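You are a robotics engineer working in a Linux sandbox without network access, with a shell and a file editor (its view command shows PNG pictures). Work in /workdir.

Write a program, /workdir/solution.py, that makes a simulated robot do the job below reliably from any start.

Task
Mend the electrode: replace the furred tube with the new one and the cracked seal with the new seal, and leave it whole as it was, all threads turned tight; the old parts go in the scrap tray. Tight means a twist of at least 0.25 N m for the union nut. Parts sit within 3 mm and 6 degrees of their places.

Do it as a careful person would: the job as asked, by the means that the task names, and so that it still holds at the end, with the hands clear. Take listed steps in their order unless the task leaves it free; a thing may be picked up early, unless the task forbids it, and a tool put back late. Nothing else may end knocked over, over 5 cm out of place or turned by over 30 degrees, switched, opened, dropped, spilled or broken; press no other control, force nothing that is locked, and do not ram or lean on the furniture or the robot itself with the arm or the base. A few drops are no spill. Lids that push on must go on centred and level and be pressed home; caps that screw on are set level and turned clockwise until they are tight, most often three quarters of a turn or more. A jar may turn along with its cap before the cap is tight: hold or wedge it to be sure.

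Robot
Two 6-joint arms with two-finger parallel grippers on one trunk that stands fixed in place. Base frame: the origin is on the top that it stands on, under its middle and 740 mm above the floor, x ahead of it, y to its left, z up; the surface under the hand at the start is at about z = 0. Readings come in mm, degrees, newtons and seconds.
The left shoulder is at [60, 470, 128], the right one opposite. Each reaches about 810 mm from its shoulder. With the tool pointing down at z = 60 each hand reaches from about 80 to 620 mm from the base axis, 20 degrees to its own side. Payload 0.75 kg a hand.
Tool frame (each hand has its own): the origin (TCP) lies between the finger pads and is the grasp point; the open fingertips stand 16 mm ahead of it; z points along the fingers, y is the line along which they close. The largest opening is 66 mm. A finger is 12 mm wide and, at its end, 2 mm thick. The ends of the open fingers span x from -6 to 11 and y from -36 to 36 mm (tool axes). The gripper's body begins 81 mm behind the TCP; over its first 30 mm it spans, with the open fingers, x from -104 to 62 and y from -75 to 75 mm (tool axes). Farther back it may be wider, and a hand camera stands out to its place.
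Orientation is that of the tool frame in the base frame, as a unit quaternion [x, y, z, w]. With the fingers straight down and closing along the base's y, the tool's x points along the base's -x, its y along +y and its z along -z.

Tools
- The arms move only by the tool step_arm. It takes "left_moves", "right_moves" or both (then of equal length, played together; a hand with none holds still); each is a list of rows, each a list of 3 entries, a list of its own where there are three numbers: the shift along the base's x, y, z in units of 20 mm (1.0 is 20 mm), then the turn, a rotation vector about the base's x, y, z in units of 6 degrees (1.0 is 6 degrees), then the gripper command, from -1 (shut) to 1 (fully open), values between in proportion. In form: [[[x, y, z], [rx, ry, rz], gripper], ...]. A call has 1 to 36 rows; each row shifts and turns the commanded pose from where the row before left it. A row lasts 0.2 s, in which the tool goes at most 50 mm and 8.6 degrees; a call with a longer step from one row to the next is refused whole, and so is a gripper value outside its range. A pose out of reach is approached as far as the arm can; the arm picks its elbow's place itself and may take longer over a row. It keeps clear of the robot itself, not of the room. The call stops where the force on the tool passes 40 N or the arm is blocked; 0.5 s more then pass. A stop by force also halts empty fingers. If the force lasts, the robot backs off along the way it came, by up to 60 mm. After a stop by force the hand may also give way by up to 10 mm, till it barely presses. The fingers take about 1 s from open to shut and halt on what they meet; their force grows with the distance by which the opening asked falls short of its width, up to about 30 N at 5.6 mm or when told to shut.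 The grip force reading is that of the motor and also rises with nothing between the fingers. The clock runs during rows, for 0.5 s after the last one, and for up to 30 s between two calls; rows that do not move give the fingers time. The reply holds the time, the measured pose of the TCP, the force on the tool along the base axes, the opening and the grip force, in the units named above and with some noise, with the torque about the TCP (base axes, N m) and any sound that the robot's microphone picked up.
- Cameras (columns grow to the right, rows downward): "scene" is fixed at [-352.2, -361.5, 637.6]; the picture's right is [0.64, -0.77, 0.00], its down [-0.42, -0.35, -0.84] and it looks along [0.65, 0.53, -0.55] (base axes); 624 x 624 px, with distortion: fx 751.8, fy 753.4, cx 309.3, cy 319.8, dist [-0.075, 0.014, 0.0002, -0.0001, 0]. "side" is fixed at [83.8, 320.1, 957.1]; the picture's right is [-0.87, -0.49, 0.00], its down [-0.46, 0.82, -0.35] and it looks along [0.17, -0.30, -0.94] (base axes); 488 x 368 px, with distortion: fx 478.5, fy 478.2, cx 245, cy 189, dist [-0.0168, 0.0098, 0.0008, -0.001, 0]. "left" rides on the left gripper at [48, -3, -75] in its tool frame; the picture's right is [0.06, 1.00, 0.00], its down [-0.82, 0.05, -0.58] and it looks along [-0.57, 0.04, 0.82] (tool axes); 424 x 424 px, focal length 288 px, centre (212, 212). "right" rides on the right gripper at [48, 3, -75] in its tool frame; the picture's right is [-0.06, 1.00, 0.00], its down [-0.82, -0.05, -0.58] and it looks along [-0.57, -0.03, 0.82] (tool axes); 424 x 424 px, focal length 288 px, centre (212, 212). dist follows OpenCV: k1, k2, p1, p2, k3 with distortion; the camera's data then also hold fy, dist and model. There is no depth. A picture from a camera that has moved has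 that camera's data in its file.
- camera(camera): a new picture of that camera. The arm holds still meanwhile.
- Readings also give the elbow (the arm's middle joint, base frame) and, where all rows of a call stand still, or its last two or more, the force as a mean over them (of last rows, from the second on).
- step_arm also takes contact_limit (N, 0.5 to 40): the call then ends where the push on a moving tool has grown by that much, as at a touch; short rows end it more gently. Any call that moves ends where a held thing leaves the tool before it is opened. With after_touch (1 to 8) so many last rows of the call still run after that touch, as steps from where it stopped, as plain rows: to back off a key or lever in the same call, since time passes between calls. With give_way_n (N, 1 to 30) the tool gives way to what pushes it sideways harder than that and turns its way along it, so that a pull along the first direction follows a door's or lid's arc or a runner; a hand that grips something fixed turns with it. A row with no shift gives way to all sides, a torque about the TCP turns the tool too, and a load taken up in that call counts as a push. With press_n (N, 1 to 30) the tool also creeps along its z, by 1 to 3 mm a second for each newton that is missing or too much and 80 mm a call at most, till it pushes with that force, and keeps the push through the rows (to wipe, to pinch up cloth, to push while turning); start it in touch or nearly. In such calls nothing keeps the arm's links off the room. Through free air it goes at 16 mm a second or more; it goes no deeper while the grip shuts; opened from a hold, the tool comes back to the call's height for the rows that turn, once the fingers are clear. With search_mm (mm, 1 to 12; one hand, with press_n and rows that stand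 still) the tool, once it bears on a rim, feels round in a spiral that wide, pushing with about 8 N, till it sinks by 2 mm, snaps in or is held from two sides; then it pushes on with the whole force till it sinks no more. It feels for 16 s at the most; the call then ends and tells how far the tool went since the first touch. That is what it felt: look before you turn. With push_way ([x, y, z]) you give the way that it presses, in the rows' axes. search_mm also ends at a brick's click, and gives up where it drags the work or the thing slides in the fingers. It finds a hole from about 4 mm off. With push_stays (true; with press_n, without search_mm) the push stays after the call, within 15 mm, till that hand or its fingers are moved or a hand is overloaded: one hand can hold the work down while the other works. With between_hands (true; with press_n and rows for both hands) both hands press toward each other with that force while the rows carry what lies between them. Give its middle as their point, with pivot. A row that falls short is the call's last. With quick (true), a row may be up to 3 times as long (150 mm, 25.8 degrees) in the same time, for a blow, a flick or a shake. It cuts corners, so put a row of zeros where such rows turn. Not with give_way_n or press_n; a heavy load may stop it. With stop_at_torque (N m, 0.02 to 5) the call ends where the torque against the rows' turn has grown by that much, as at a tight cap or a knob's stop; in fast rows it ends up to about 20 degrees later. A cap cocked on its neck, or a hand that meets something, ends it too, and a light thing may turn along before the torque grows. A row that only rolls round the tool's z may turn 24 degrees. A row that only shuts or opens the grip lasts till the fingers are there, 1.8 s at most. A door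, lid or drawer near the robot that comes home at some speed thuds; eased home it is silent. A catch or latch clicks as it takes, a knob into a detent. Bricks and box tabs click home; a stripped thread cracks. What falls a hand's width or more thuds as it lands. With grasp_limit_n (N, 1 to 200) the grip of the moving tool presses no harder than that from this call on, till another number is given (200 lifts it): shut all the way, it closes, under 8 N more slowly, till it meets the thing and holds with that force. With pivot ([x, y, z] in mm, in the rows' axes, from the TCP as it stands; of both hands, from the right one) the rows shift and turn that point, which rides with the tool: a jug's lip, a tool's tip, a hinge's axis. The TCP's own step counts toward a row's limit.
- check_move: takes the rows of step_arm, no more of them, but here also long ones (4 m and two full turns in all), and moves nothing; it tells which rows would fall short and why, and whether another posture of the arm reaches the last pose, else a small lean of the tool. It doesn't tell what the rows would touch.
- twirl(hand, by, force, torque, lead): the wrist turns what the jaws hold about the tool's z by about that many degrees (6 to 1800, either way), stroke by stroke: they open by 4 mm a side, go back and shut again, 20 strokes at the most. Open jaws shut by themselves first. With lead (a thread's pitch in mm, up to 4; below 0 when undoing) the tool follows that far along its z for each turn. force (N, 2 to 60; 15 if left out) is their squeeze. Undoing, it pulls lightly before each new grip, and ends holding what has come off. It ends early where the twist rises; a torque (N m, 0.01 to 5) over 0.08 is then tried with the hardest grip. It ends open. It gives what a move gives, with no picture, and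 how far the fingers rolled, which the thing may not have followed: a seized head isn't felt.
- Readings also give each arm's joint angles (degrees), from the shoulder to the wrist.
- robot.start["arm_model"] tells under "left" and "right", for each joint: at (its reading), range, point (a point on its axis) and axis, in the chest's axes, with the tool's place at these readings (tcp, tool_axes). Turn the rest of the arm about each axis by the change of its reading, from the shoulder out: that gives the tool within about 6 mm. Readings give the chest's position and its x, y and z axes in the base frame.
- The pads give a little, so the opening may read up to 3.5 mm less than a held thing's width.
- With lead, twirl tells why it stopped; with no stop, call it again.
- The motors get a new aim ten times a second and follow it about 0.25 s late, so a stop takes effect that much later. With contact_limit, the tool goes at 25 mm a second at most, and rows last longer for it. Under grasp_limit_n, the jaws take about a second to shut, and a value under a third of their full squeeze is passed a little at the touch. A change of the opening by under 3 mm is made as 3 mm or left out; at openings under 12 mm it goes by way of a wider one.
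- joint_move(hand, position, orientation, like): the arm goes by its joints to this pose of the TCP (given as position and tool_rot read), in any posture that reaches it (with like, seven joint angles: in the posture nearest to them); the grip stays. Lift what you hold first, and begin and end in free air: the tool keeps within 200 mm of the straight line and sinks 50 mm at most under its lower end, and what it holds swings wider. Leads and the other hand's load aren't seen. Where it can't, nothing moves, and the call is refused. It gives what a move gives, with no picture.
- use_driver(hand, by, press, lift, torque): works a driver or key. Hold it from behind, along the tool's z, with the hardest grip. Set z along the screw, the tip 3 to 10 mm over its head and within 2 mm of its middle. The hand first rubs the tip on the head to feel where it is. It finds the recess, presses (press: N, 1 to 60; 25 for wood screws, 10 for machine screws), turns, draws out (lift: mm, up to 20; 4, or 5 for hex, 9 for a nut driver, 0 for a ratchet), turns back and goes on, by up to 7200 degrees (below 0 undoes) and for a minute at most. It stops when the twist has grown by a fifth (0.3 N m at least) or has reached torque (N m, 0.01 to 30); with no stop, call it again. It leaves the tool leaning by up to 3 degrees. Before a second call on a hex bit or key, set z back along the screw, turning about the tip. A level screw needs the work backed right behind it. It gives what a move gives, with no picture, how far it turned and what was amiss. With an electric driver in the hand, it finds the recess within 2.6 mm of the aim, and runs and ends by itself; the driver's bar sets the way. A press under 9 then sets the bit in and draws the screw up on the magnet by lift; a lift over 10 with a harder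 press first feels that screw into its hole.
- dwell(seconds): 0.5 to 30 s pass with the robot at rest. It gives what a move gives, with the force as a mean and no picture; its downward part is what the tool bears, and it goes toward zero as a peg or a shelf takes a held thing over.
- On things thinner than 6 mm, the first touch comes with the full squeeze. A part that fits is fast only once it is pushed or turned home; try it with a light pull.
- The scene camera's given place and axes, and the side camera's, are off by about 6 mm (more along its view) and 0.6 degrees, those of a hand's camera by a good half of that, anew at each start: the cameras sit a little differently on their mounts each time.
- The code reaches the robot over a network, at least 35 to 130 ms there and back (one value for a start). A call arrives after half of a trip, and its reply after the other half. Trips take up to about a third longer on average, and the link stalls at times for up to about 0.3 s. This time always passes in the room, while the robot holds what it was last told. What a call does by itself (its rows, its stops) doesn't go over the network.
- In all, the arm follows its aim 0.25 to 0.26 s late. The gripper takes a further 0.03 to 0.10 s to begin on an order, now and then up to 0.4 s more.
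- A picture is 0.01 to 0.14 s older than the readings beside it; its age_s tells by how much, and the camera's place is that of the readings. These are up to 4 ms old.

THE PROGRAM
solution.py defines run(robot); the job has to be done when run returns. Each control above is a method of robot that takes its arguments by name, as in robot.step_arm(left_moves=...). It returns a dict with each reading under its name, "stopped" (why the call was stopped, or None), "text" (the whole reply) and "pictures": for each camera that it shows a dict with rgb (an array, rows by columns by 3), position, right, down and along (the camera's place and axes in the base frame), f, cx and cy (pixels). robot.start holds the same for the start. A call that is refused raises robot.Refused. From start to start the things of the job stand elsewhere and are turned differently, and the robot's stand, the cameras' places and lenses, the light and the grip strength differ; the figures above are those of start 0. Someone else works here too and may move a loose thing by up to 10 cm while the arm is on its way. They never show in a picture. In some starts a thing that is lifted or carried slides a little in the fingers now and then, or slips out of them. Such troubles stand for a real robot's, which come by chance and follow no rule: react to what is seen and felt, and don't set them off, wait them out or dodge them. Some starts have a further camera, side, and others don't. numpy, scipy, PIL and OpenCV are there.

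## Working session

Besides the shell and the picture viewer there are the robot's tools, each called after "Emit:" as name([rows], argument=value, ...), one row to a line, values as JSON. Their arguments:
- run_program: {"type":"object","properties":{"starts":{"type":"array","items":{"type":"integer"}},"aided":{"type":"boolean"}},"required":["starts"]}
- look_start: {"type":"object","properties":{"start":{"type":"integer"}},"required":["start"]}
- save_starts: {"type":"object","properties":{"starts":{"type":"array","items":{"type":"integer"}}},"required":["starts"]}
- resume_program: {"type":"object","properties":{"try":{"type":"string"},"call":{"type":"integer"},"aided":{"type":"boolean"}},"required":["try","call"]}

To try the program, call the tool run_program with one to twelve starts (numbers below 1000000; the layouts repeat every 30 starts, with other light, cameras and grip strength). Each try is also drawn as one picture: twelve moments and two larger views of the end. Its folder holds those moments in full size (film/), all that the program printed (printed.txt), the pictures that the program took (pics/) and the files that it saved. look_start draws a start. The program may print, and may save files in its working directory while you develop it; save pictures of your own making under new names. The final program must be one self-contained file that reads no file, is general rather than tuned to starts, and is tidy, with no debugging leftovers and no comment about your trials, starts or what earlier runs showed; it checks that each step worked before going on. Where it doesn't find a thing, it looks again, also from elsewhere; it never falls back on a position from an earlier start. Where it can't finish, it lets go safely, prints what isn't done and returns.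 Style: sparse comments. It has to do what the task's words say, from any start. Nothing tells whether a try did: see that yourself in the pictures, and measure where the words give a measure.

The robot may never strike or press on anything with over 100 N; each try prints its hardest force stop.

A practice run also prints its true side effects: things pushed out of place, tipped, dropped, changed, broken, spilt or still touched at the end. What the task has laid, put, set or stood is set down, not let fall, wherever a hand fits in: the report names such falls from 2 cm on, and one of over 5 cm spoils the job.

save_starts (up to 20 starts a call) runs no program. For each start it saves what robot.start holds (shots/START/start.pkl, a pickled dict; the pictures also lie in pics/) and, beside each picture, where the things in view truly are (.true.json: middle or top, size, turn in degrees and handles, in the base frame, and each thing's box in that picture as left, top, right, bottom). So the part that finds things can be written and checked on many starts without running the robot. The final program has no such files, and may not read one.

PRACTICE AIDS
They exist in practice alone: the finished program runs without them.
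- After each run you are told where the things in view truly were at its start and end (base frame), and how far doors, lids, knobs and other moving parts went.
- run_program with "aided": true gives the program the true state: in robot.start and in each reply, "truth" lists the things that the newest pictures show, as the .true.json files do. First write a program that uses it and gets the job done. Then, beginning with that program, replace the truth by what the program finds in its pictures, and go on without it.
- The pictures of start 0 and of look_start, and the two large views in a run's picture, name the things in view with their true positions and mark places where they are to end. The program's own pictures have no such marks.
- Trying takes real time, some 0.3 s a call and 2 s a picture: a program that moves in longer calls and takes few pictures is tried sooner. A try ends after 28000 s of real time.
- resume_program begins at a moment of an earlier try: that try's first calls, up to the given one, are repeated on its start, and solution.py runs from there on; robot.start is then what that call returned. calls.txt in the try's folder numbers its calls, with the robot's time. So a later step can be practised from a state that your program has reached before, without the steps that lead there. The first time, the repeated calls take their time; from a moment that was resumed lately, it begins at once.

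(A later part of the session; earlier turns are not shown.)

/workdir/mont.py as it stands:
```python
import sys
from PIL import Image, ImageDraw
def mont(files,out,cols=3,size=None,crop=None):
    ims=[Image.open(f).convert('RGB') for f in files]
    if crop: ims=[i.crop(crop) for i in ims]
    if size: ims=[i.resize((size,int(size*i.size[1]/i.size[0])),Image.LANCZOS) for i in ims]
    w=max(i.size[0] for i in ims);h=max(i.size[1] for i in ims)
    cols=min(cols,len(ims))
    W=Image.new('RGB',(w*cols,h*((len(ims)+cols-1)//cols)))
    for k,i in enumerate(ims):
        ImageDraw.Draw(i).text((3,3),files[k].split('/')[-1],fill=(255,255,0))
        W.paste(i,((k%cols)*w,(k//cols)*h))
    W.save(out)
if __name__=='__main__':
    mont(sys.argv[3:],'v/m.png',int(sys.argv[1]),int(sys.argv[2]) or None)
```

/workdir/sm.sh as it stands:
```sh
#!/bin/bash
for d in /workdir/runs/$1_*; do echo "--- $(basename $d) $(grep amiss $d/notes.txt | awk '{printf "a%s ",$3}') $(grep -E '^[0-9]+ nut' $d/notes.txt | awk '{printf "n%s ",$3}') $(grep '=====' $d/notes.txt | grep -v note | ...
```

```bash
cd /workdir && for s in 134 138 140; do echo "--- $s"; awk '/DISPLACED/{p=1} p' runs/031_start$s/notes.txt | grep -v -E '^[0-9]+ (nip|held|lower)' | cut -c1-210 | head -48; done
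```

```text
--- 134
218 DISPLACED [175.95, -185.8, 0.0] seal[169, -193, 3] t0
222 sight stand 2 0.99 151.0 [8.99, 10.59, -0.58, -0.85, -1.3, 0.26]  tube[260, 0, 83] t0 seal[169, -193, 3] t0 nut[349, 233, 31] t0
222 spot new seal 0.03 3.86 [4.09, -38.37, 14.59] 0.32 tube[260, 0, 83] t0 seal[169, -193, 3] t0 nut[349, 233, 31] t0
226 hunt 0.95 [161.86, -198.97, 4.8] seal[169, -193, 3] t0
226 RETRY the new seal is not where it was tube[260, 0, 83] t0 seal[169, -193, 3] t0 shank[350, 232, 53] t0 guard[349, 233, 62] t0 nut[349, 233, 31] t0 tip[350, 232, 102] t0 tray[374, -196, 13] t0 holder[260, 0
231 sight stand 2 1.0 306.0 [8.83, 9.45, -0.82, -0.38, -1.93, -0.07]  tube[260, 0, 83] t0 seal[169, -193, 3] t0 nut[349, 233, 31] t0
231 spot new seal 0.08 11.43 [-94.36, -49.58, -0.58] 2.11 tube[260, 0, 83] t0 seal[169, -193, 3] t0 nut[349, 233, 31] t0
234 hunt 0.95 [161.86, -198.97, 4.8] seal[169, -193, 3] t0
234 RETRY the new seal is not where it was tube[260, 0, 83] t0 seal[169, -193, 3] t0 shank[350, 232, 53] t0 guard[349, 233, 62] t0 nut[349, 233, 31] t0 tip[350, 232, 102] t0 tray[374, -196, 13] t0 holder[260, 0
239 sight stand 2 1.0 305.0 [8.29, 9.17, -1.29, -0.44, -2.15, -0.16]  tube[260, 0, 83] t0 seal[169, -193, 3] t0 nut[349, 233, 31] t0
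239 spot new seal 0.07 9.28 [-91.37, -52.48, -0.48] 0.88 tube[260, 0, 83] t0 seal[169, -193, 3] t0 nut[349, 233, 31] t0
242 hunt 0.95 [161.86, -198.97, 4.8] seal[169, -193, 3] t0
242 RETRY the new seal is not where it was tube[260, 0, 83] t0 seal[169, -193, 3] t0 shank[350, 232, 53] t0 guard[349, 233, 62] t0 nut[349, 233, 31] t0 tip[350, 232, 102] t0 tray[374, -196, 13] t0 holder[260, 0
247 sight stand 2 1.0 287.0 [8.4, 8.86, -1.13, -0.39, -2.15, -0.23]  tube[260, 0, 83] t0 seal[169, -193, 3] t0 nut[349, 233, 31] t0
247 spot new seal 0.09 12.49 [-96.05, -47.26, -0.33] 0.37 tube[260, 0, 83] t0 seal[169, -193, 3] t0 nut[349, 233, 31] t0
250 hunt 0.95 [161.86, -198.97, 4.8] seal[169, -193, 3] t0
250 RETRY the new seal is not where it was tube[260, 0, 83] t0 seal[169, -193, 3] t0 shank[350, 232, 53] t0 guard[349, 233, 62] t0 nut[349, 233, 31] t0 tip[350, 232, 102] t0 tray[374, -196, 13] t0 holder[260, 0
--- 138
224 DISPLACED [195.61, -249.11, 0.0] seal[187, -259, 3] t0
228 sight stand 2 0.98 154.6 [5.84, 10.54, -0.4, 0.62, 0.62, 4.3]  tube[260, 0, 83] t0 seal[187, -259, 3] t0 nut[349, 233, 31] t0
228 spot new seal 0.1 10.44 [7.53, -77.87, 13.54] 4.14 tube[260, 0, 83] t0 seal[187, -259, 3] t0 nut[349, 233, 31] t0
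232 hunt 0.97 [185.71, -277.26, 4.8] seal[187, -259, 3] t0
232 RETRY the new seal is not where it was tube[260, 0, 83] t0 seal[187, -259, 3] t0 shank[349, 232, 53] t0 guard[349, 233, 62] t0 nut[349, 233, 31] t0 tip[349, 232, 102] t0 tray[376, -196, 13] t0 holder[260, 0
237 sight stand 2 0.97 312.44 [8.09, 8.02, -0.66, 0.41, 0.25, 4.51]  tube[260, 0, 83] t0 seal[187, -259, 3] t0 nut[349, 233, 31] t0
237 spot new seal 0.08 11.35 [-60.92, -125.78, -0.11] 1.45 tube[260, 0, 83] t0 seal[187, -259, 3] t0 nut[349, 233, 31] t0
240 hunt 0.97 [185.71, -277.26, 4.8] seal[187, -259, 3] t0
240 RETRY the new seal is not where it was tube[260, 0, 83] t0 seal[187, -259, 3] t0 shank[349, 232, 53] t0 guard[349, 233, 62] t0 nut[349, 233, 31] t0 tip[349, 232, 102] t0 tray[376, -196, 13] t0 holder[260, 0
245 sight stand 2 0.98 306.64 [7.89, 7.35, -0.68, 0.51, 0.19, 4.56]  tube[260, 0, 83] t0 seal[187, -259, 3] t0 nut[349, 233, 31] t0
245 spot new seal 0.08 11.0 [-62.59, -125.01, -0.12] 1.34 tube[260, 0, 83] t0 seal[187, -259, 3] t0 nut[349, 233, 31] t0
248 hunt 0.97 [185.71, -277.26, 4.8] seal[187, -259, 3] t0
248 RETRY the new seal is not where it was tube[260, 0, 83] t0 seal[187, -259, 3] t0 shank[349, 232, 53] t0 guard[349, 233, 62] t0 nut[349, 233, 31] t0 tip[349, 232, 102] t0 tray[376, -196, 13] t0 holder[260, 0
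253 sight stand 2 0.96 282.39 [8.07, 7.76, -1.04, 0.51, 0.4, 4.57]  tube[260, 0, 83] t0 seal[187, -259, 3] t0 nut[349, 233, 31] t0
253 spot new seal 0.08 11.0 [-59.59, -126.4, -0.08] 1.61 tube[260, 0, 83] t0 seal[187, -259, 3] t0 nut[349, 233, 31] t0
256 hunt 0.97 [185.71, -277.26, 4.8] seal[187, -259, 3] t0
256 RETRY the new seal is not where it was tube[260, 0, 83] t0 seal[187, -259, 3] t0 shank[349, 232, 53] t0 guard[349, 233, 62] t0 nut[349, 233, 31] t0 tip[349, 232, 102] t0 tray[376, -196, 13] t0 holder[260, 0
--- 140
233 DISPLACED [35.84, -124.07, 0.0] seal[67, -108, 3] t0
237 sight stand g 0.38 37.17 [-18.62, -9.67, -6.68, 5.42, -5.57, -7.47]  tube[159, 150, 83] t0 seal[67, -108, 3] t0 nut[249, 382, 31] t0
237 spot new seal 0.04 5.45 [-6.58, -20.43, 10.19] 3.65 tube[159, 150, 83] t0 seal[67, -108, 3] t0 nut[249, 382, 31] t0
241 hunt 0.83 [75.02, -87.26, 4.8] seal[67, -108, 3] t0
241 RETRY the new seal is not where it was tube[159, 150, 83] t0 seal[67, -108, 3] t0 shank[249, 381, 53] t0 guard[249, 381, 62] t0 nut[249, 382, 31] t0 tip[249, 381, 102] t0 holder[160, 150, 43] t0 leaflet[502
246 sight stand 2 0.88 183.19 [-18.07, -8.18, -9.12, 4.35, -4.85, -6.74]  tube[159, 150, 83] t0 seal[67, -108, 3] t0 nut[249, 382, 31] t0
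246 spot new seal 0.75 93.0 [-87.62, -84.54, 1.53] 7.27 tube[159, 150, 83] t0 seal[67, -108, 3] t0 nut[249, 382, 31] t0
246 spot new seal 0.74 92.0 [-87.64, -84.51, 1.76] 7.32 tube[159, 150, 83] t0 seal[67, -108, 3] t0 nut[249, 382, 31] t0
246 rests [-87.65, -84.52, 1.75] 7.32
246 heading -45 0 70.65 10
248 sight stand g 0.0 0 [-18.07, -8.18, -9.12, 4.35, -4.85, -6.74]  tube[159, 150, 83] t0 seal[67, -108, 3] t0 nut[249, 382, 31] t0
248 spot new seal 0.82 107.0 [-70.96, -99.25, 4.78] 1.76 tube[159, 150, 83] t0 seal[67, -108, 3] t0 nut[249, 382, 31] t0
248 spot new seal 0.54 71.0 [-71.98, -101.85, 0.28] 6.28 tube[159, 150, 83] t0 seal[67, -108, 3] t0 nut[249, 382, 31] t0
248 rests [-71.65, -101.26, 1.5] 6.28
248 heading 0 0 80.0 10
250 sight stand g 0.05 1.71 [-18.07, -8.18, -9.12, 4.35, -4.85, -6.74]  tube[159, 150, 83] t0 seal[67, -108, 3] t0 nut[249, 382, 31] t0
258 took new seal 33.8 5.3 [0.36, 0.84, 0.02, -0.25, -0.21, 0.09] tube[159, 150, 83] t0 seal[62, -108, 3] t0 nut[249, 382, 31] t0
262 sight holder 2 0.9 160.69 [-13.39, -11.86, -7.87, 6.57, -3.43, -4.26] [-2.38, 12.29, 159.19] seal[155, 163, 162] t6
264 sight holder 2 0.92 142.0 [-18.02, -12.49, -9.66, 6.32, -2.9, -5.59] [-4.31, -1.46, 131.01] seal[155, 149, 134] t1
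266 sight holder 2 0.88 150.11 [-17.39, -12.75, -8.93, 6.38, -2.85, -5.35] [0.85, 0.4, 131.81] seal[160, 152, 135] t2
268 sight holder 2 0.71 104.95 [-20.85, -12.65, -9.87, 6.7, -2.05, -6.34] [-3.97, -2.18, 87.41] seal[155, 148, 90] t1
272 sight holder 2 0.76 119.52 [-20.9, -13.85, -9.23, 6.59, -2.11, -6.31] [0.0, -0.69, 88.79] seal[159, 150, 91] t1
279 sight holder 2 0.81 171.06 [-13.43, -12.52, -4.49, 6.62, -3.89, -5.03]  tube[159, 150, 83] t0 seal[159, 150, 85] t0 nut[249, 382, 31] t0
279 spot new seal 0.87 88.0 [-0.12, -0.34, 82.85] 2.11 tube[159, 150, 83] t0 seal[159, 150, 85] t0 nut[249, 382, 31] t0
279 amiss 0.77 seal[159, 150, 85] t0
279 ===== return_head 368.5
283 sight rest 2 0.87 245.86 [-14.51, -8.91, -7.64, 7.01, 2.03, -2.91]  tube[159, 150, 83] t0 seal[159, 150, 85] t0 nut[249, 382, 31] t0
283 spot head 0.96 119.4 [-1.36, -1.52, 6.16] 0.85 tube[159, 150, 83] t0 seal[159, 150, 85] t0 nut[249, 382, 31] t0
285 sight rest 2 0.89 205.54 [-17.68, -10.8, -7.88, 6.73, 2.19, -3.89]  tube[159, 150, 83] t0 seal[159, 150, 85] t0 nut[249, 382, 31] t0
288 took head 19.5 9.6 [-0.76, 0.06, -1.45, -0.21, 0.2, -0.12] tube[159, 150, 83] t0 seal[159, 150, 85] t0 nut[249, 381, 31] t0
293 sight holder g 0.46 26.29 [-13.43, -12.52, -4.49, 6.62, -3.89, -5.03] [-2.75, 2.95, 139.95] shank[157, 153, 183] t1
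295 sight holder g 0.49 26.99 [-13.43, -12.52, -4.49, 6.62, -3.89, -5.03] [-0.81, 0.18, 129.9] shank[159, 150, 173] t0
299 sight holder g 0.66 40.97 [-12.42, -12.93, -4.27, 6.58, -3.9, -5.03] [0.64, -0.87, 129.33] shank[160, 150, 172] t0
309 sight holder g 0.47 29.38 [-13.43, -12.52, -4.49, 6.62, -3.89, -5.03] [-1.32, 2.57, 93.04] shank[157, 153, 136] t0
314 sight holder g 0.57 36.55 [-15.31, -12.16, -4.49, 6.66, -3.86, -5.02] [-1.66, -0.41, 92.16] shank[159, 150, 135] t1
316 sight holder g 0.57 36.52 [-15.22, -12.65, -4.47, 6.63, -3.87, -5.01] [0.54, -0.29, 92.37] shank[160, 151, 135] t1
323 SEARCH [2.8, -6.86, 69.17] ['the left tool went since the first touch: [0.8, -3.4, -1.0]'] shank[160, 148, 113] t2
323 AGAIN
325 sight holder g 0.51 30.26 [-13.43, -12.52, -4.49, 6.62, -3.89, -5.03] [0.45, 0.44, 90.25] shank[157, 150, 133] t1
331 sight holder g 0.43 29.45 [-13.43, -12.52, -4.49, 6.62, -3.89, -5.03] [0.08, -0.28, 89.88] shank[157, 151, 132] t0
334 STOP step_arm stopped in row 3 (left hand): it sank and bears again, or is held from two sides; the commanded pose is now the measured one
334 SEARCH [6.36, -5.91, 70.56] ['the left tool went since the first touch: [4.8, -4.9, -19.6]', 'stopped in row 3 (left hand): it sank and bears again, or is held from two sides; the commanded pose is now the 
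334 AGAIN
336 sight holder g 0.66 50.48 [-17.03, -11.73, -4.92, 6.7, -3.85, -5.03] [-2.31, -1.3, 100.0] shank[157, 151, 142] t2
339 sight holder g 0.43 31.93 [-13.43, -12.52, -4.49, 6.62, -3.89, -5.03] [4.3, -1.76, 91.89] shank[160, 151, 133] t1
350 sight holder g 0.43 31.64 [-13.43, -12.52, -4.49, 6.62, -3.89, -5.03] [1.8, -1.95, 92.44] shank[158, 151, 134] t2
361 sight holder g 0.44 31.85 [-13.43, -12.52, -4.49, 6.62, -3.89, -5.03] [1.46, -1.49, 91.57] shank[157, 152, 133] t2
365 STOP step_arm stopped in row 3 (left hand): it sank and bears again, or is held from two sides; the commanded pose is now the measured one
```

```bash
cd /workdir && ./sm.sh 031 'hunt|DISPL' 150 | grep -v -E 'MOVED'
```

```text
--- 031_start133 a0.76  n6.92 n6.73 n6.78 n-0.09  stand_back
207 DISPLACED [255.01, -219.08, 0.0] seal[254, -217, 3] t0
215 hunt 0.92 [256.14, -211.15, 4.8] seal[254, -217, 3] t0
215 RETRY the new seal is not where it was tube[210, 50, 83] t0 seal[254, -217, 3] t0 shank[300, 281, 53] t0 guard[299, 282, 62] t0 nut[300, 282, 31] 
--- 031_start134  n7.11 n6.87  fit_seal
218 DISPLACED [175.95, -185.8, 0.0] seal[169, -193, 3] t0
226 hunt 0.95 [161.86, -198.97, 4.8] seal[169, -193, 3] t0
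226 RETRY the new seal is not where it was tube[260, 0, 83] t0 seal[169, -193, 3] t0 shank[350, 232, 53] t0 guard[349, 233, 62] t0 nut[349, 233, 31] t
234 hunt 0.95 [161.86, -198.97, 4.8] seal[169, -193, 3] t0
234 RETRY the new seal is not where it was tube[260, 0, 83] t0 seal[169, -193, 3] t0 shank[350, 232, 53] t0 guard[349, 233, 62] t0 nut[349, 233, 31] t
242 hunt 0.95 [161.86, -198.97, 4.8] seal[169, -193, 3] t0
242 RETRY the new seal is not where it was tube[260, 0, 83] t0 seal[169, -193, 3] t0 shank[350, 232, 53] t0 guard[349, 233, 62] t0 nut[349, 233, 31] t
250 hunt 0.95 [161.86, -198.97, 4.8] seal[169, -193, 3] t0
250 RETRY the new seal is not where it was tube[260, 0, 83] t0 seal[169, -193, 3] t0 shank[350, 232, 53] t0 guard[349, 233, 62] t0 nut[349, 233, 31] t
--- 031_start135 a0.52  n6.96 n6.76 n6.99 n0.02  stand_back
206 DISPLACED [187.77, 72.99, 0.0] seal[176, 58, 3] t0
214 hunt 0.96 [174.06, 54.31, 4.8] seal[176, 58, 3] t0
214 RETRY the new seal is not where it was tube[260, 101, 83] t0 seal[176, 58, 3] t0 shank[351, 332, 53] t0 guard[350, 332, 62] t0 nut[350, 332, 31] t
239 STOP step_arm stopped in row 1 (left hand): the held thing left the tool; the commanded pose is now the measured one
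239 RETRY stopped in row 1 (left hand): the held thing left the tool; the commanded pose is now the measured one tube[260, 101, 83] t0 seal[265, 106, 
250 hunt 0.83 [324.06, 152.31, 4.8] seal[267, 104, 86] t15
250 RETRY the new seal is not where it was tube[260, 101, 83] t1 seal[267, 104, 86] t15 shank[351, 332, 53] t0 guard[350, 332, 62] t0 nut[350, 332, 31
--- 031_start136 a0.66  n6.98 n6.69 n7.11 n-0.06  stand_back
213 DISPLACED [146.0, -165.12, 0.0] seal[145, -168, 3] t0
221 hunt 0.96 [133.72, -158.93, 4.8] seal[145, -168, 3] t0
221 RETRY the new seal is not where it was tube[260, 50, 83] t0 seal[145, -168, 3] t0 shank[350, 281, 53] t0 guard[349, 282, 62] t0 nut[349, 281, 31] 
--- 031_start137 a0.77  n6.81 n7.02 n6.91 n-0.04  stand_back
216 DISPLACED [201.24, -28.04, 0.0] seal[202, -26, 3] t0
224 hunt 0.8 [203.18, -40.91, 4.8] seal[202, -26, 3] t0
224 RETRY the new seal is not where it was tube[309, 150, 83] t0 seal[202, -26, 3] t0 shank[400, 383, 53] t0 guard[400, 383, 62] t0 nut[401, 382, 31] 
--- 031_start138  n6.98 n6.56  fit_seal
224 DISPLACED [195.61, -249.11, 0.0] seal[187, -259, 3] t0
232 hunt 0.97 [185.71, -277.26, 4.8] seal[187, -259, 3] t0
232 RETRY the new seal is not where it was tube[260, 0, 83] t0 seal[187, -259, 3] t0 shank[349, 232, 53] t0 guard[349, 233, 62] t0 nut[349, 233, 31] t
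240 hunt 0.97 [185.71, -277.26, 4.8] seal[187, -259, 3] t0
240 RETRY the new seal is not where it was tube[260, 0, 83] t0 seal[187, -259, 3] t0 shank[349, 232, 53] t0 guard[349, 233, 62] t0 nut[349, 233, 31] t
248 hunt 0.97 [185.71, -277.26, 4.8] seal[187, -259, 3] t0
248 RETRY the new seal is not where it was tube[260, 0, 83] t0 seal[187, -259, 3] t0 shank[349, 232, 53] t0 guard[349, 233, 62] t0 nut[349, 233, 31] t
256 hunt 0.97 [185.71, -277.26, 4.8] seal[187, -259, 3] t0
256 RETRY the new seal is not where it was tube[260, 0, 83] t0 seal[187, -259, 3] t0 shank[349, 232, 53] t0 guard[349, 233, 62] t0 nut[349, 233, 31] t
--- 031_start139 a0.87  n6.89 n6.82 n6.61 n-0.23  stand_back
197 DISPLACED [122.14, -76.61, 0.0] seal[122, -72, 3] t0
205 hunt 0.91 [120.82, -73.32, 4.8] seal[122, -72, 3] t0
205 RETRY the new seal is not where it was tube[209, 101, 83] t0 seal[122, -72, 3] t0 shank[300, 331, 53] t0 guard[301, 331, 62] t0 nut[300, 331, 31] 
279 SEARCH [3.75, -1.82, 66.67] ['the left tool went since the first touch: [2.7, 1.2, -18.9]', 'stopped in row 3 (left hand): it sank and bears again
--- 031_start140 a0.77  n6.81 n6.73 n11.41 n7.65 n6.6 n-0.16  stand_back
233 DISPLACED [35.84, -124.07, 0.0] seal[67, -108, 3] t0
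241 hunt 0.83 [75.02, -87.26, 4.8] seal[67, -108, 3] t0
241 RETRY the new seal is not where it was tube[159, 150, 83] t0 seal[67, -108, 3] t0 shank[249, 381, 53] t0 guard[249, 381, 62] t0 nut[249, 382, 31] 
323 SEARCH [2.8, -6.86, 69.17] ['the left tool went since the first touch: [0.8, -3.4, -1.0]'] shank[160, 148, 113] t2
323 AGAIN
334 SEARCH [6.36, -5.91, 70.56] ['the left tool went since the first touch: [4.8, -4.9, -19.6]', 'stopped in row 3 (left hand): it sank and bears agai
334 AGAIN
365 SEARCH [7.13, -6.88, 74.88] ['the left tool went since the first touch: [4.6, -2.5, -15.6]', 'stopped in row 3 (left hand): it sank and bears agai
365 AGAIN
382 SEARCH [4.99, -0.28, 68.2] ['the left tool went since the first touch: [4.1, -0.7, -19.5]', 'stopped in row 3 (left hand): it sank and bears again
388 RETRY the head is not down in the holder tube[160, 150, 83] t0 seal[160, 150, 85] t0 shank[160, 150, 113] t0 guard[161, 150, 129] t0 nut[160, 150,
--- 031_start141 a0.36  n6.97 n6.64 n6.71 n-0.25  stand_back
210 DISPLACED [101.06, -133.56, 0.0] seal[91, -134, 3] t0
218 hunt 0.89 [86.44, -124.52, 4.8] seal[91, -134, 3] t0
218 RETRY the new seal is not where it was tube[210, 50, 83] t0 seal[91, -134, 3] t0 shank[300, 282, 53] t0 guard[300, 282, 62] t0 nut[300, 282, 31] t
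--- 031_start142 a0.93  n7.01 n6.54 n6.86 n-0.13  stand_back
206 DISPLACED [156.97, -25.29, 0.0] seal[158, -24, 3] t0
214 hunt 0.86 [161.57, -6.0, 4.8] seal[158, -24, 3] t0
214 RETRY the new seal is not where it was tube[259, 101, 83] t0 seal[158, -24, 3] t0 shank[350, 332, 53] t0 guard[350, 332, 62] t0 nut[351, 332, 31] 
```

```bash
cd /workdir && ls runs/031_start134/fit_023[01]* runs/031_start138/fit_0237* ; python mont.py 2 700 $(ls runs/031_start134/fit_0231* | tail -2) $(ls runs/031_start138/fit_0237* | tail -2)
```

```text
runs/031_start134/fit_0231_309.jpg
runs/031_start134/fit_0231_310.jpg
runs/031_start134/fit_0231_311.jpg
runs/031_start138/fit_0237_235.jpg
runs/031_start138/fit_0237_236.jpg
runs/031_start138/fit_0237_237.jpg
```

View /workdir/v/m.png

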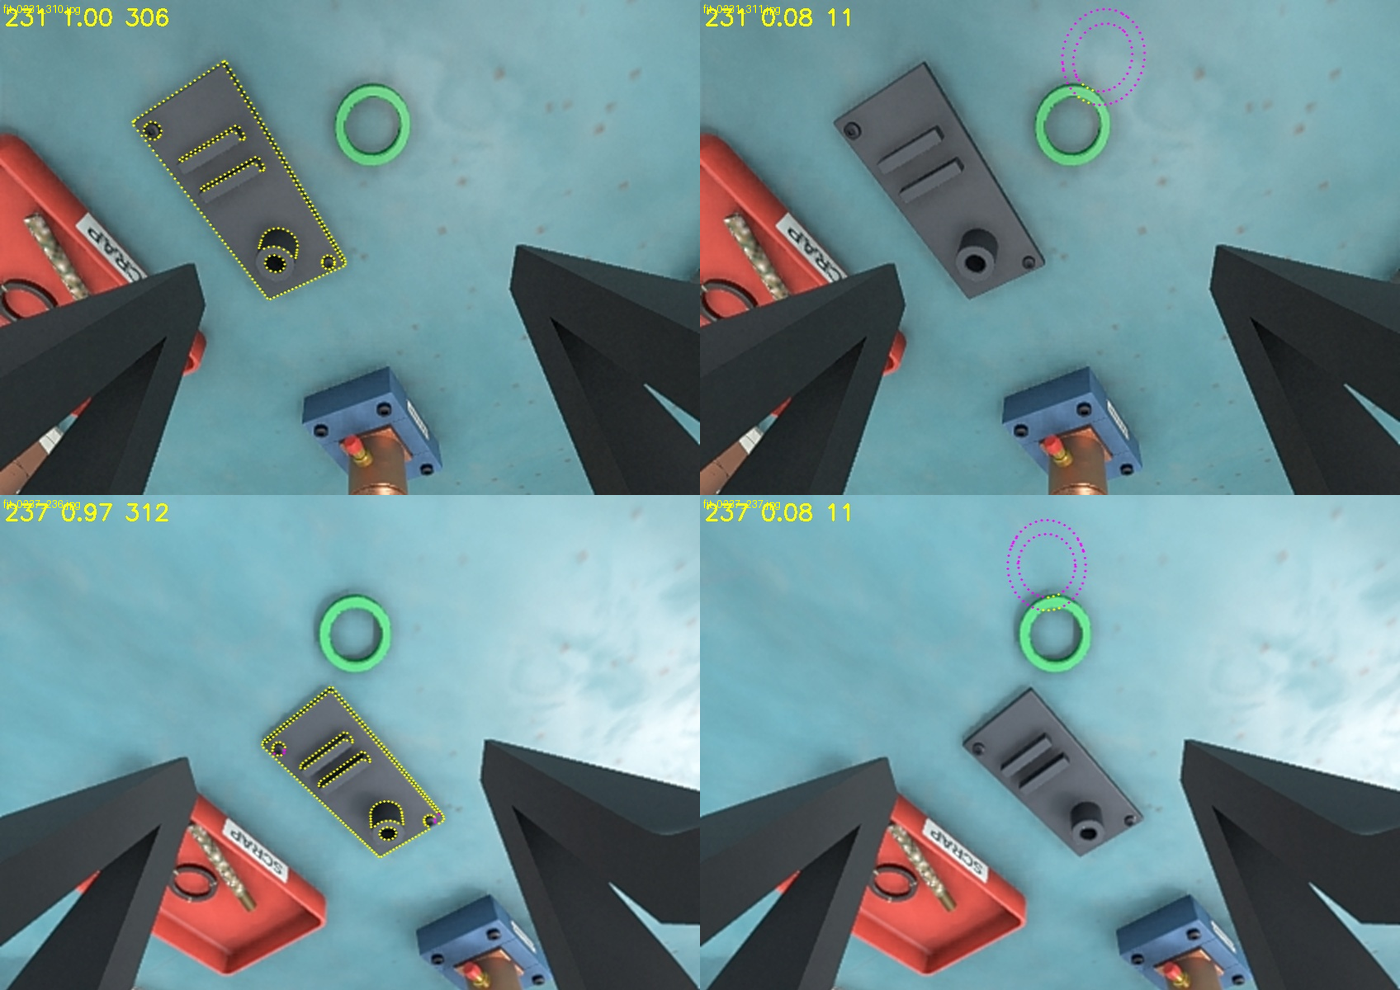

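```bash
cd /workdir && awk '/DISPLACED/{p=1} p' runs/031_start135/notes.txt | grep -v -E '^[0-9]+ (nip)' | cut -c1-200 | head -52
```

```text
206 DISPLACED [187.77, 72.99, 0.0] seal[176, 58, 3] t0
210 sight stand 2 0.96 137.0 [7.02, 9.62, 1.37, -2.59, 0.04, 1.85]  tube[260, 101, 83] t0 seal[176, 58, 3] t0 nut[350, 332, 31] t0
210 spot new seal 0.05 6.42 [-3.67, -59.8, 15.99] 1.6 tube[260, 101, 83] t0 seal[176, 58, 3] t0 nut[350, 332, 31] t0
214 hunt 0.96 [174.06, 54.31, 4.8] seal[176, 58, 3] t0
214 RETRY the new seal is not where it was tube[260, 101, 83] t0 seal[176, 58, 3] t0 shank[351, 332, 53] t0 guard[350, 332, 62] t0 nut[350, 332, 31] t0 tip[351, 332, 102] t0 tray[370, -101, 13] t0 hol
219 sight holder 2 0.75 215.37 [5.98, 1.35, -0.57, -2.87, 1.61, 0.75]  tube[260, 101, 83] t0 seal[176, 58, 3] t0 nut[350, 332, 31] t0
219 spot new seal 1.0 154.0 [-81.04, -48.64, 0.61] 5.77 tube[260, 101, 83] t0 seal[176, 58, 3] t0 nut[350, 332, 31] t0
219 spot new seal 1.0 157.0 [-81.11, -48.5, 1.5] 6.01 tube[260, 101, 83] t0 seal[176, 58, 3] t0 nut[350, 332, 31] t0
219 rests [-81.11, -48.5, 1.5] 6.01
219 heading 0 0 76.02 0
221 sight holder g 0.68 55.22 [7.19, 2.03, -0.44, -2.88, 1.59, 0.8]  tube[260, 101, 83] t0 seal[176, 58, 3] t0 nut[350, 332, 31] t0
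221 spot new seal 0.79 107.0 [-80.96, -48.48, 0.81] 8.19 tube[260, 101, 83] t0 seal[176, 58, 3] t0 nut[350, 332, 31] t0
221 spot new seal 0.76 103.0 [-81.01, -48.19, 2.0] 7.77 tube[260, 101, 83] t0 seal[176, 58, 3] t0 nut[350, 332, 31] t0
221 rests [-81.01, -48.19, 2.0] 7.77
221 heading -60 0 70.0 0
223 sight holder g 0.48 18.64 [5.98, 1.35, -0.57, -2.87, 1.61, 0.75]  tube[260, 101, 83] t0 seal[176, 58, 3] t0 nut[350, 332, 31] t0
228 took new seal 33.8 5.4 [-0.47, 1.15, -0.69, -0.42, 0.17, 0.17] tube[260, 101, 83] t0 seal[177, 56, 3] t0 nut[350, 332, 31] t0
232 held 1 0.97 [-1.57, -0.3, 2.92, 2.57, 3.55, -0.01]
232 sight holder 2 0.88 221.4 [3.49, 5.01, -0.72, -2.6, 0.82, 0.29] [-0.18, 1.53, 152.92] seal[260, 103, 156] t6
234 held 1 0.97 [0.02, -0.03, -0.06, 0.98, -0.06, -0.01]
234 sight holder 2 0.84 205.66 [3.72, 5.7, -0.39, -2.32, 0.79, 0.67] [-0.2, -1.25, 130.32] seal[259, 100, 133] t3
236 held 1 1.0 [-0.08, -0.02, 0.1, 0.36, -0.14, -0.0]
236 sight holder 2 0.86 211.19 [3.72, 5.41, -1.04, -2.18, 0.94, 0.72] [0.04, -1.23, 133.19] seal[259, 100, 137] t3
238 held 20 0.82 [0.78, 0.02, -1.27, 0.42, 2.46, -0.0]
238 sight holder 2 0.8 147.93 [3.69, 5.91, -0.88, -2.21, 1.38, 0.88] [-1.3, 0.82, 89.69] seal[259, 101, 92] t2
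239 STOP step_arm stopped in row 1 (left hand): the held thing left the tool; the commanded pose is now the measured one
239 RETRY stopped in row 1 (left hand): the held thing left the tool; the commanded pose is now the measured one tube[260, 101, 83] t0 seal[265, 106, 86] t14 shank[351, 332, 53] t0 guard[350, 332, 62]
247 sight holder 2 0.72 198.71 [7.09, 1.45, -0.45, -2.53, 1.55, 0.7]  tube[260, 101, 83] t1 seal[267, 104, 86] t15 nut[350, 332, 31] t0
247 spot new seal 0.0 0.0 [-96.0, -58.0, 0.0] 0.0 tube[260, 101, 83] t1 seal[267, 104, 86] t15 nut[350, 332, 31] t0
250 hunt 0.83 [324.06, 152.31, 4.8] seal[267, 104, 86] t15
250 RETRY the new seal is not where it was tube[260, 101, 83] t1 seal[267, 104, 86] t15 shank[351, 332, 53] t0 guard[350, 332, 62] t0 nut[350, 332, 31] t0 tip[351, 332, 102] t0 tray[370, -101, 13] t0 
255 sight holder 2 0.73 240.42 [3.75, 5.24, -0.49, -2.49, 0.79, 0.49]  tube[260, 101, 83] t1 seal[267, 104, 86] t15 nut[350, 332, 31] t0
255 spot new seal 0.99 88.0 [6.69, 3.86, 82.6] 10.62 tube[260, 101, 83] t1 seal[267, 104, 86] t15 nut[350, 332, 31] t0
257 sight holder 2 0.61 188.13 [5.83, 6.04, 0.86, -2.36, 0.21, 1.59]  tube[260, 101, 83] t1 seal[267, 104, 86] t15 nut[350, 332, 31] t0
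261 took new seal 33.8 8.7 [-0.21, 1.55, -0.37, 0.04, -0.01, 0.13] tube[260, 101, 83] t1 seal[267, 105, 86] t16 nut[350, 332, 31] t0
265 held 1 1.0 [-0.21, -0.31, -1.02, 3.38, 0.6, -0.0]
265 sight holder 2 0.88 221.24 [3.54, 5.69, -0.86, -2.77, 0.59, 0.57] [-1.53, -2.41, 177.35] seal[258, 98, 181] t6
267 held 1 0.98 [0.0, -0.03, 0.13, 0.66, -0.84, 0.0]
267 sight holder 2 0.88 206.67 [3.91, 5.71, -1.13, -2.37, 1.0, 0.7] [-0.52, 0.83, 131.75] seal[259, 102, 134] t2
268 held 1 1.0 [-0.02, -0.02, -0.06, 0.43, 0.16, -0.0]
268 sight holder 2 0.85 198.63 [3.96, 5.91, -2.36, -2.22, 1.08, 0.6] [-0.5, 1.05, 130.59] seal[259, 102, 134] t2
270 held 2 0.84 [0.7, 0.01, -1.14, 0.57, 2.75, -0.0]
270 sight holder 2 0.82 146.39 [3.74, 6.32, -1.13, -2.03, 1.12, 0.93] [-0.54, -0.55, 88.78] seal[259, 100, 90] t2
276 held 1 0.86 [0.06, -0.04, -0.25, -0.55, -0.1, 0.0]
276 sight holder 2 0.83 144.79 [3.96, 6.35, -1.34, -1.87, 1.32, 0.9] [-0.15, -0.06, 88.54] seal[259, 100, 91] t2
277 lower [-0.26, -0.41, 84.08] 0.35 [4.2, -11.4, 2.7] seal[259, 100, 86] t1
278 lower [-0.26, -0.59, 84.14] 0.27 [2.7, -6.4, 12.4] seal[259, 100, 86] t2
279 lower [-0.23, -0.6, 84.14] 0.34 [-0.1, -3.6, 15.2] seal[259, 100, 86] t2
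284 sight holder 2 0.86 163.91 [4.71, 6.16, -1.05, -2.47, 0.81, 0.79]  tube[260, 100, 83] t0 seal[259, 100, 85] t0 nut[350, 332, 31] t0
284 spot new seal 0.89 89.0 [0.18, -0.19, 82.32] 2.36 tube[260, 100, 83] t0 seal[259, 100, 85] t0 nut[350, 332, 31] t0
284 amiss 0.52 seal[259, 100, 85] t0
284 ===== return_head 367.0
```

```bash
cd /workdir && awk '/===== return_head/{p=1} p' runs/031_start140/notes.txt | grep -v -E '^[0-9]+ (nip)' | cut -c1-170 | sed -n 6,52p; python mont.py 3 560 $(for c in 0293 0299 0309 0316 0325 0339; do ls runs/031_start140/fit_${c}_* | tail -1; done)
```

```text
293 held 20 0.84 [-0.55, 0.61, 0.41, -0.8, -0.74, 0.02]
293 sight holder g 0.46 26.29 [-13.43, -12.52, -4.49, 6.62, -3.89, -5.03] [-2.75, 2.95, 139.95] shank[157, 153, 183] t1
295 held 20 0.81 [0.04, -0.16, 0.07, 0.12, 0.04, -0.0]
295 sight holder g 0.49 26.99 [-13.43, -12.52, -4.49, 6.62, -3.89, -5.03] [-0.81, 0.18, 129.9] shank[159, 150, 173] t0
299 held 20 0.84 [-0.01, 0.1, -0.01, -0.08, -0.01, 0.0]
299 sight holder g 0.66 40.97 [-12.42, -12.93, -4.27, 6.58, -3.9, -5.03] [0.64, -0.87, 129.33] shank[160, 150, 172] t0
300 lower [-0.55, -0.27, 122.03] 0.39 [3.6, -12.5, -0.5] shank[158, 150, 164] t0
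301 lower [0.55, 0.73, 115.63] 0.39 [2.1, -9.8, 0.0] shank[159, 152, 158] t0
302 lower [0.51, -0.27, 110.82] 0.24 [2.3, -4.8, 0.1] shank[159, 151, 153] t1
303 lower [0.01, -0.86, 107.21] 0.19 [0.9, -3.5, 1.4] shank[158, 150, 150] t1
304 lower [-0.19, 0.63, 103.22] 0.24 [2.6, -4.6, 0.2] shank[158, 151, 146] t1
305 lower [-0.37, 0.72, 99.13] 0.39 [0.8, -0.5, 1.4] shank[158, 152, 142] t1
306 lower [-0.99, 0.71, 94.83] 0.3 [0.3, -3.5, 0.5] shank[157, 152, 137] t1
307 lower [1.34, -0.43, 92.02] 0.35 [2.0, 0.3, 0.4] shank[159, 151, 135] t1
309 held 1 0.88 [0.13, 0.11, -0.16, -0.15, 0.11, 0.0]
309 sight holder g 0.47 29.38 [-13.43, -12.52, -4.49, 6.62, -3.89, -5.03] [-1.32, 2.57, 93.04] shank[157, 153, 136] t0
314 held 1 0.86 [-0.69, 0.03, 0.29, -0.01, -0.45, 0.0]
314 sight holder g 0.57 36.55 [-15.31, -12.16, -4.49, 6.66, -3.86, -5.02] [-1.66, -0.41, 92.16] shank[159, 150, 135] t1
316 held 1 0.85 [-0.0, -0.06, 0.01, 0.07, -0.01, -0.0]
316 sight holder g 0.57 36.52 [-15.22, -12.65, -4.47, 6.63, -3.87, -5.01] [0.54, -0.29, 92.37] shank[160, 151, 135] t1
317 lower [0.03, -0.12, 83.53] 0.86 [-3.1, 6.6, -6.3] shank[160, 151, 126] t1
318 lower [-0.02, -0.94, 78.21] 0.6 [4.0, -10.2, -1.4] shank[160, 150, 121] t1
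319 lower [0.15, -1.16, 74.79] 0.17 [3.5, -10.2, 0.7] shank[160, 150, 117] t1
320 lower [-0.03, -0.22, 70.69] 0.03 [4.0, -11.9, 2.4] shank[159, 151, 113] t1
321 lower [1.35, -2.73, 70.27] 0.76 [2.0, -3.9, 13.4] shank[160, 150, 113] t1
322 lower [1.23, -3.12, 70.67] 1.17 [3.2, -9.4, 11.0] shank[160, 150, 113] t0
323 SEARCH [2.8, -6.86, 69.17] ['the left tool went since the first touch: [0.8, -3.4, -1.0]'] shank[160, 148, 113] t2
323 AGAIN
325 held 20 0.81 [1.65, 2.06, -1.82, -1.02, 1.78, 0.03]
325 sight holder g 0.51 30.26 [-13.43, -12.52, -4.49, 6.62, -3.89, -5.03] [0.45, 0.44, 90.25] shank[157, 150, 133] t1
331 held 1 0.85 [-0.18, 0.53, 0.31, -0.34, -0.03, 0.01]
331 sight holder g 0.43 29.45 [-13.43, -12.52, -4.49, 6.62, -3.89, -5.03] [0.08, -0.28, 89.88] shank[157, 151, 132] t0
332 lower [1.06, -4.11, 90.47] 1.03 [4.6, -8.5, 8.7] shank[157, 150, 132] t0
333 lower [0.67, -2.92, 90.68] 1.54 [6.6, -9.1, 11.3] shank[157, 151, 132] t1
334 STOP step_arm stopped in row 3 (left hand): it sank and bears again, or is held from two sides; the commanded pose is now the measured one
334 SEARCH [6.36, -5.91, 70.56] ['the left tool went since the first touch: [4.8, -4.9, -19.6]', 'stopped in row 3 (left hand): it sank and bears again, or is held from t
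334 AGAIN
336 held 3 0.84 [-1.88, 0.7, -0.28, -0.56, -1.3, 0.01]
336 sight holder g 0.66 50.48 [-17.03, -11.73, -4.92, 6.7, -3.85, -5.03] [-2.31, -1.3, 100.0] shank[157, 151, 142] t2
339 held 2 0.84 [-0.04, 0.24, -0.08, -0.35, -0.08, 0.01]
339 sight holder g 0.43 31.93 [-13.43, -12.52, -4.49, 6.62, -3.89, -5.03] [4.3, -1.76, 91.89] shank[160, 151, 133] t1
350 held 1 0.85 [-0.89, 0.08, 0.14, -0.05, -0.64, 0.0]
350 sight holder g 0.43 31.64 [-13.43, -12.52, -4.49, 6.62, -3.89, -5.03] [1.8, -1.95, 92.44] shank[158, 151, 134] t2
361 held 1 0.86 [-0.11, -0.17, 0.01, 0.23, -0.03, -0.0]
361 sight holder g 0.44 31.85 [-13.43, -12.52, -4.49, 6.62, -3.89, -5.03] [1.46, -1.49, 91.57] shank[157, 152, 133] t2
362 lower [1.1, -1.36, 89.57] 0.21 [-1.0, 9.8, -8.8] shank[157, 151, 132] t1
363 lower [2.03, -4.12, 90.06] 0.87 [5.0, -6.1, 10.9] shank[158, 150, 132] t1
```

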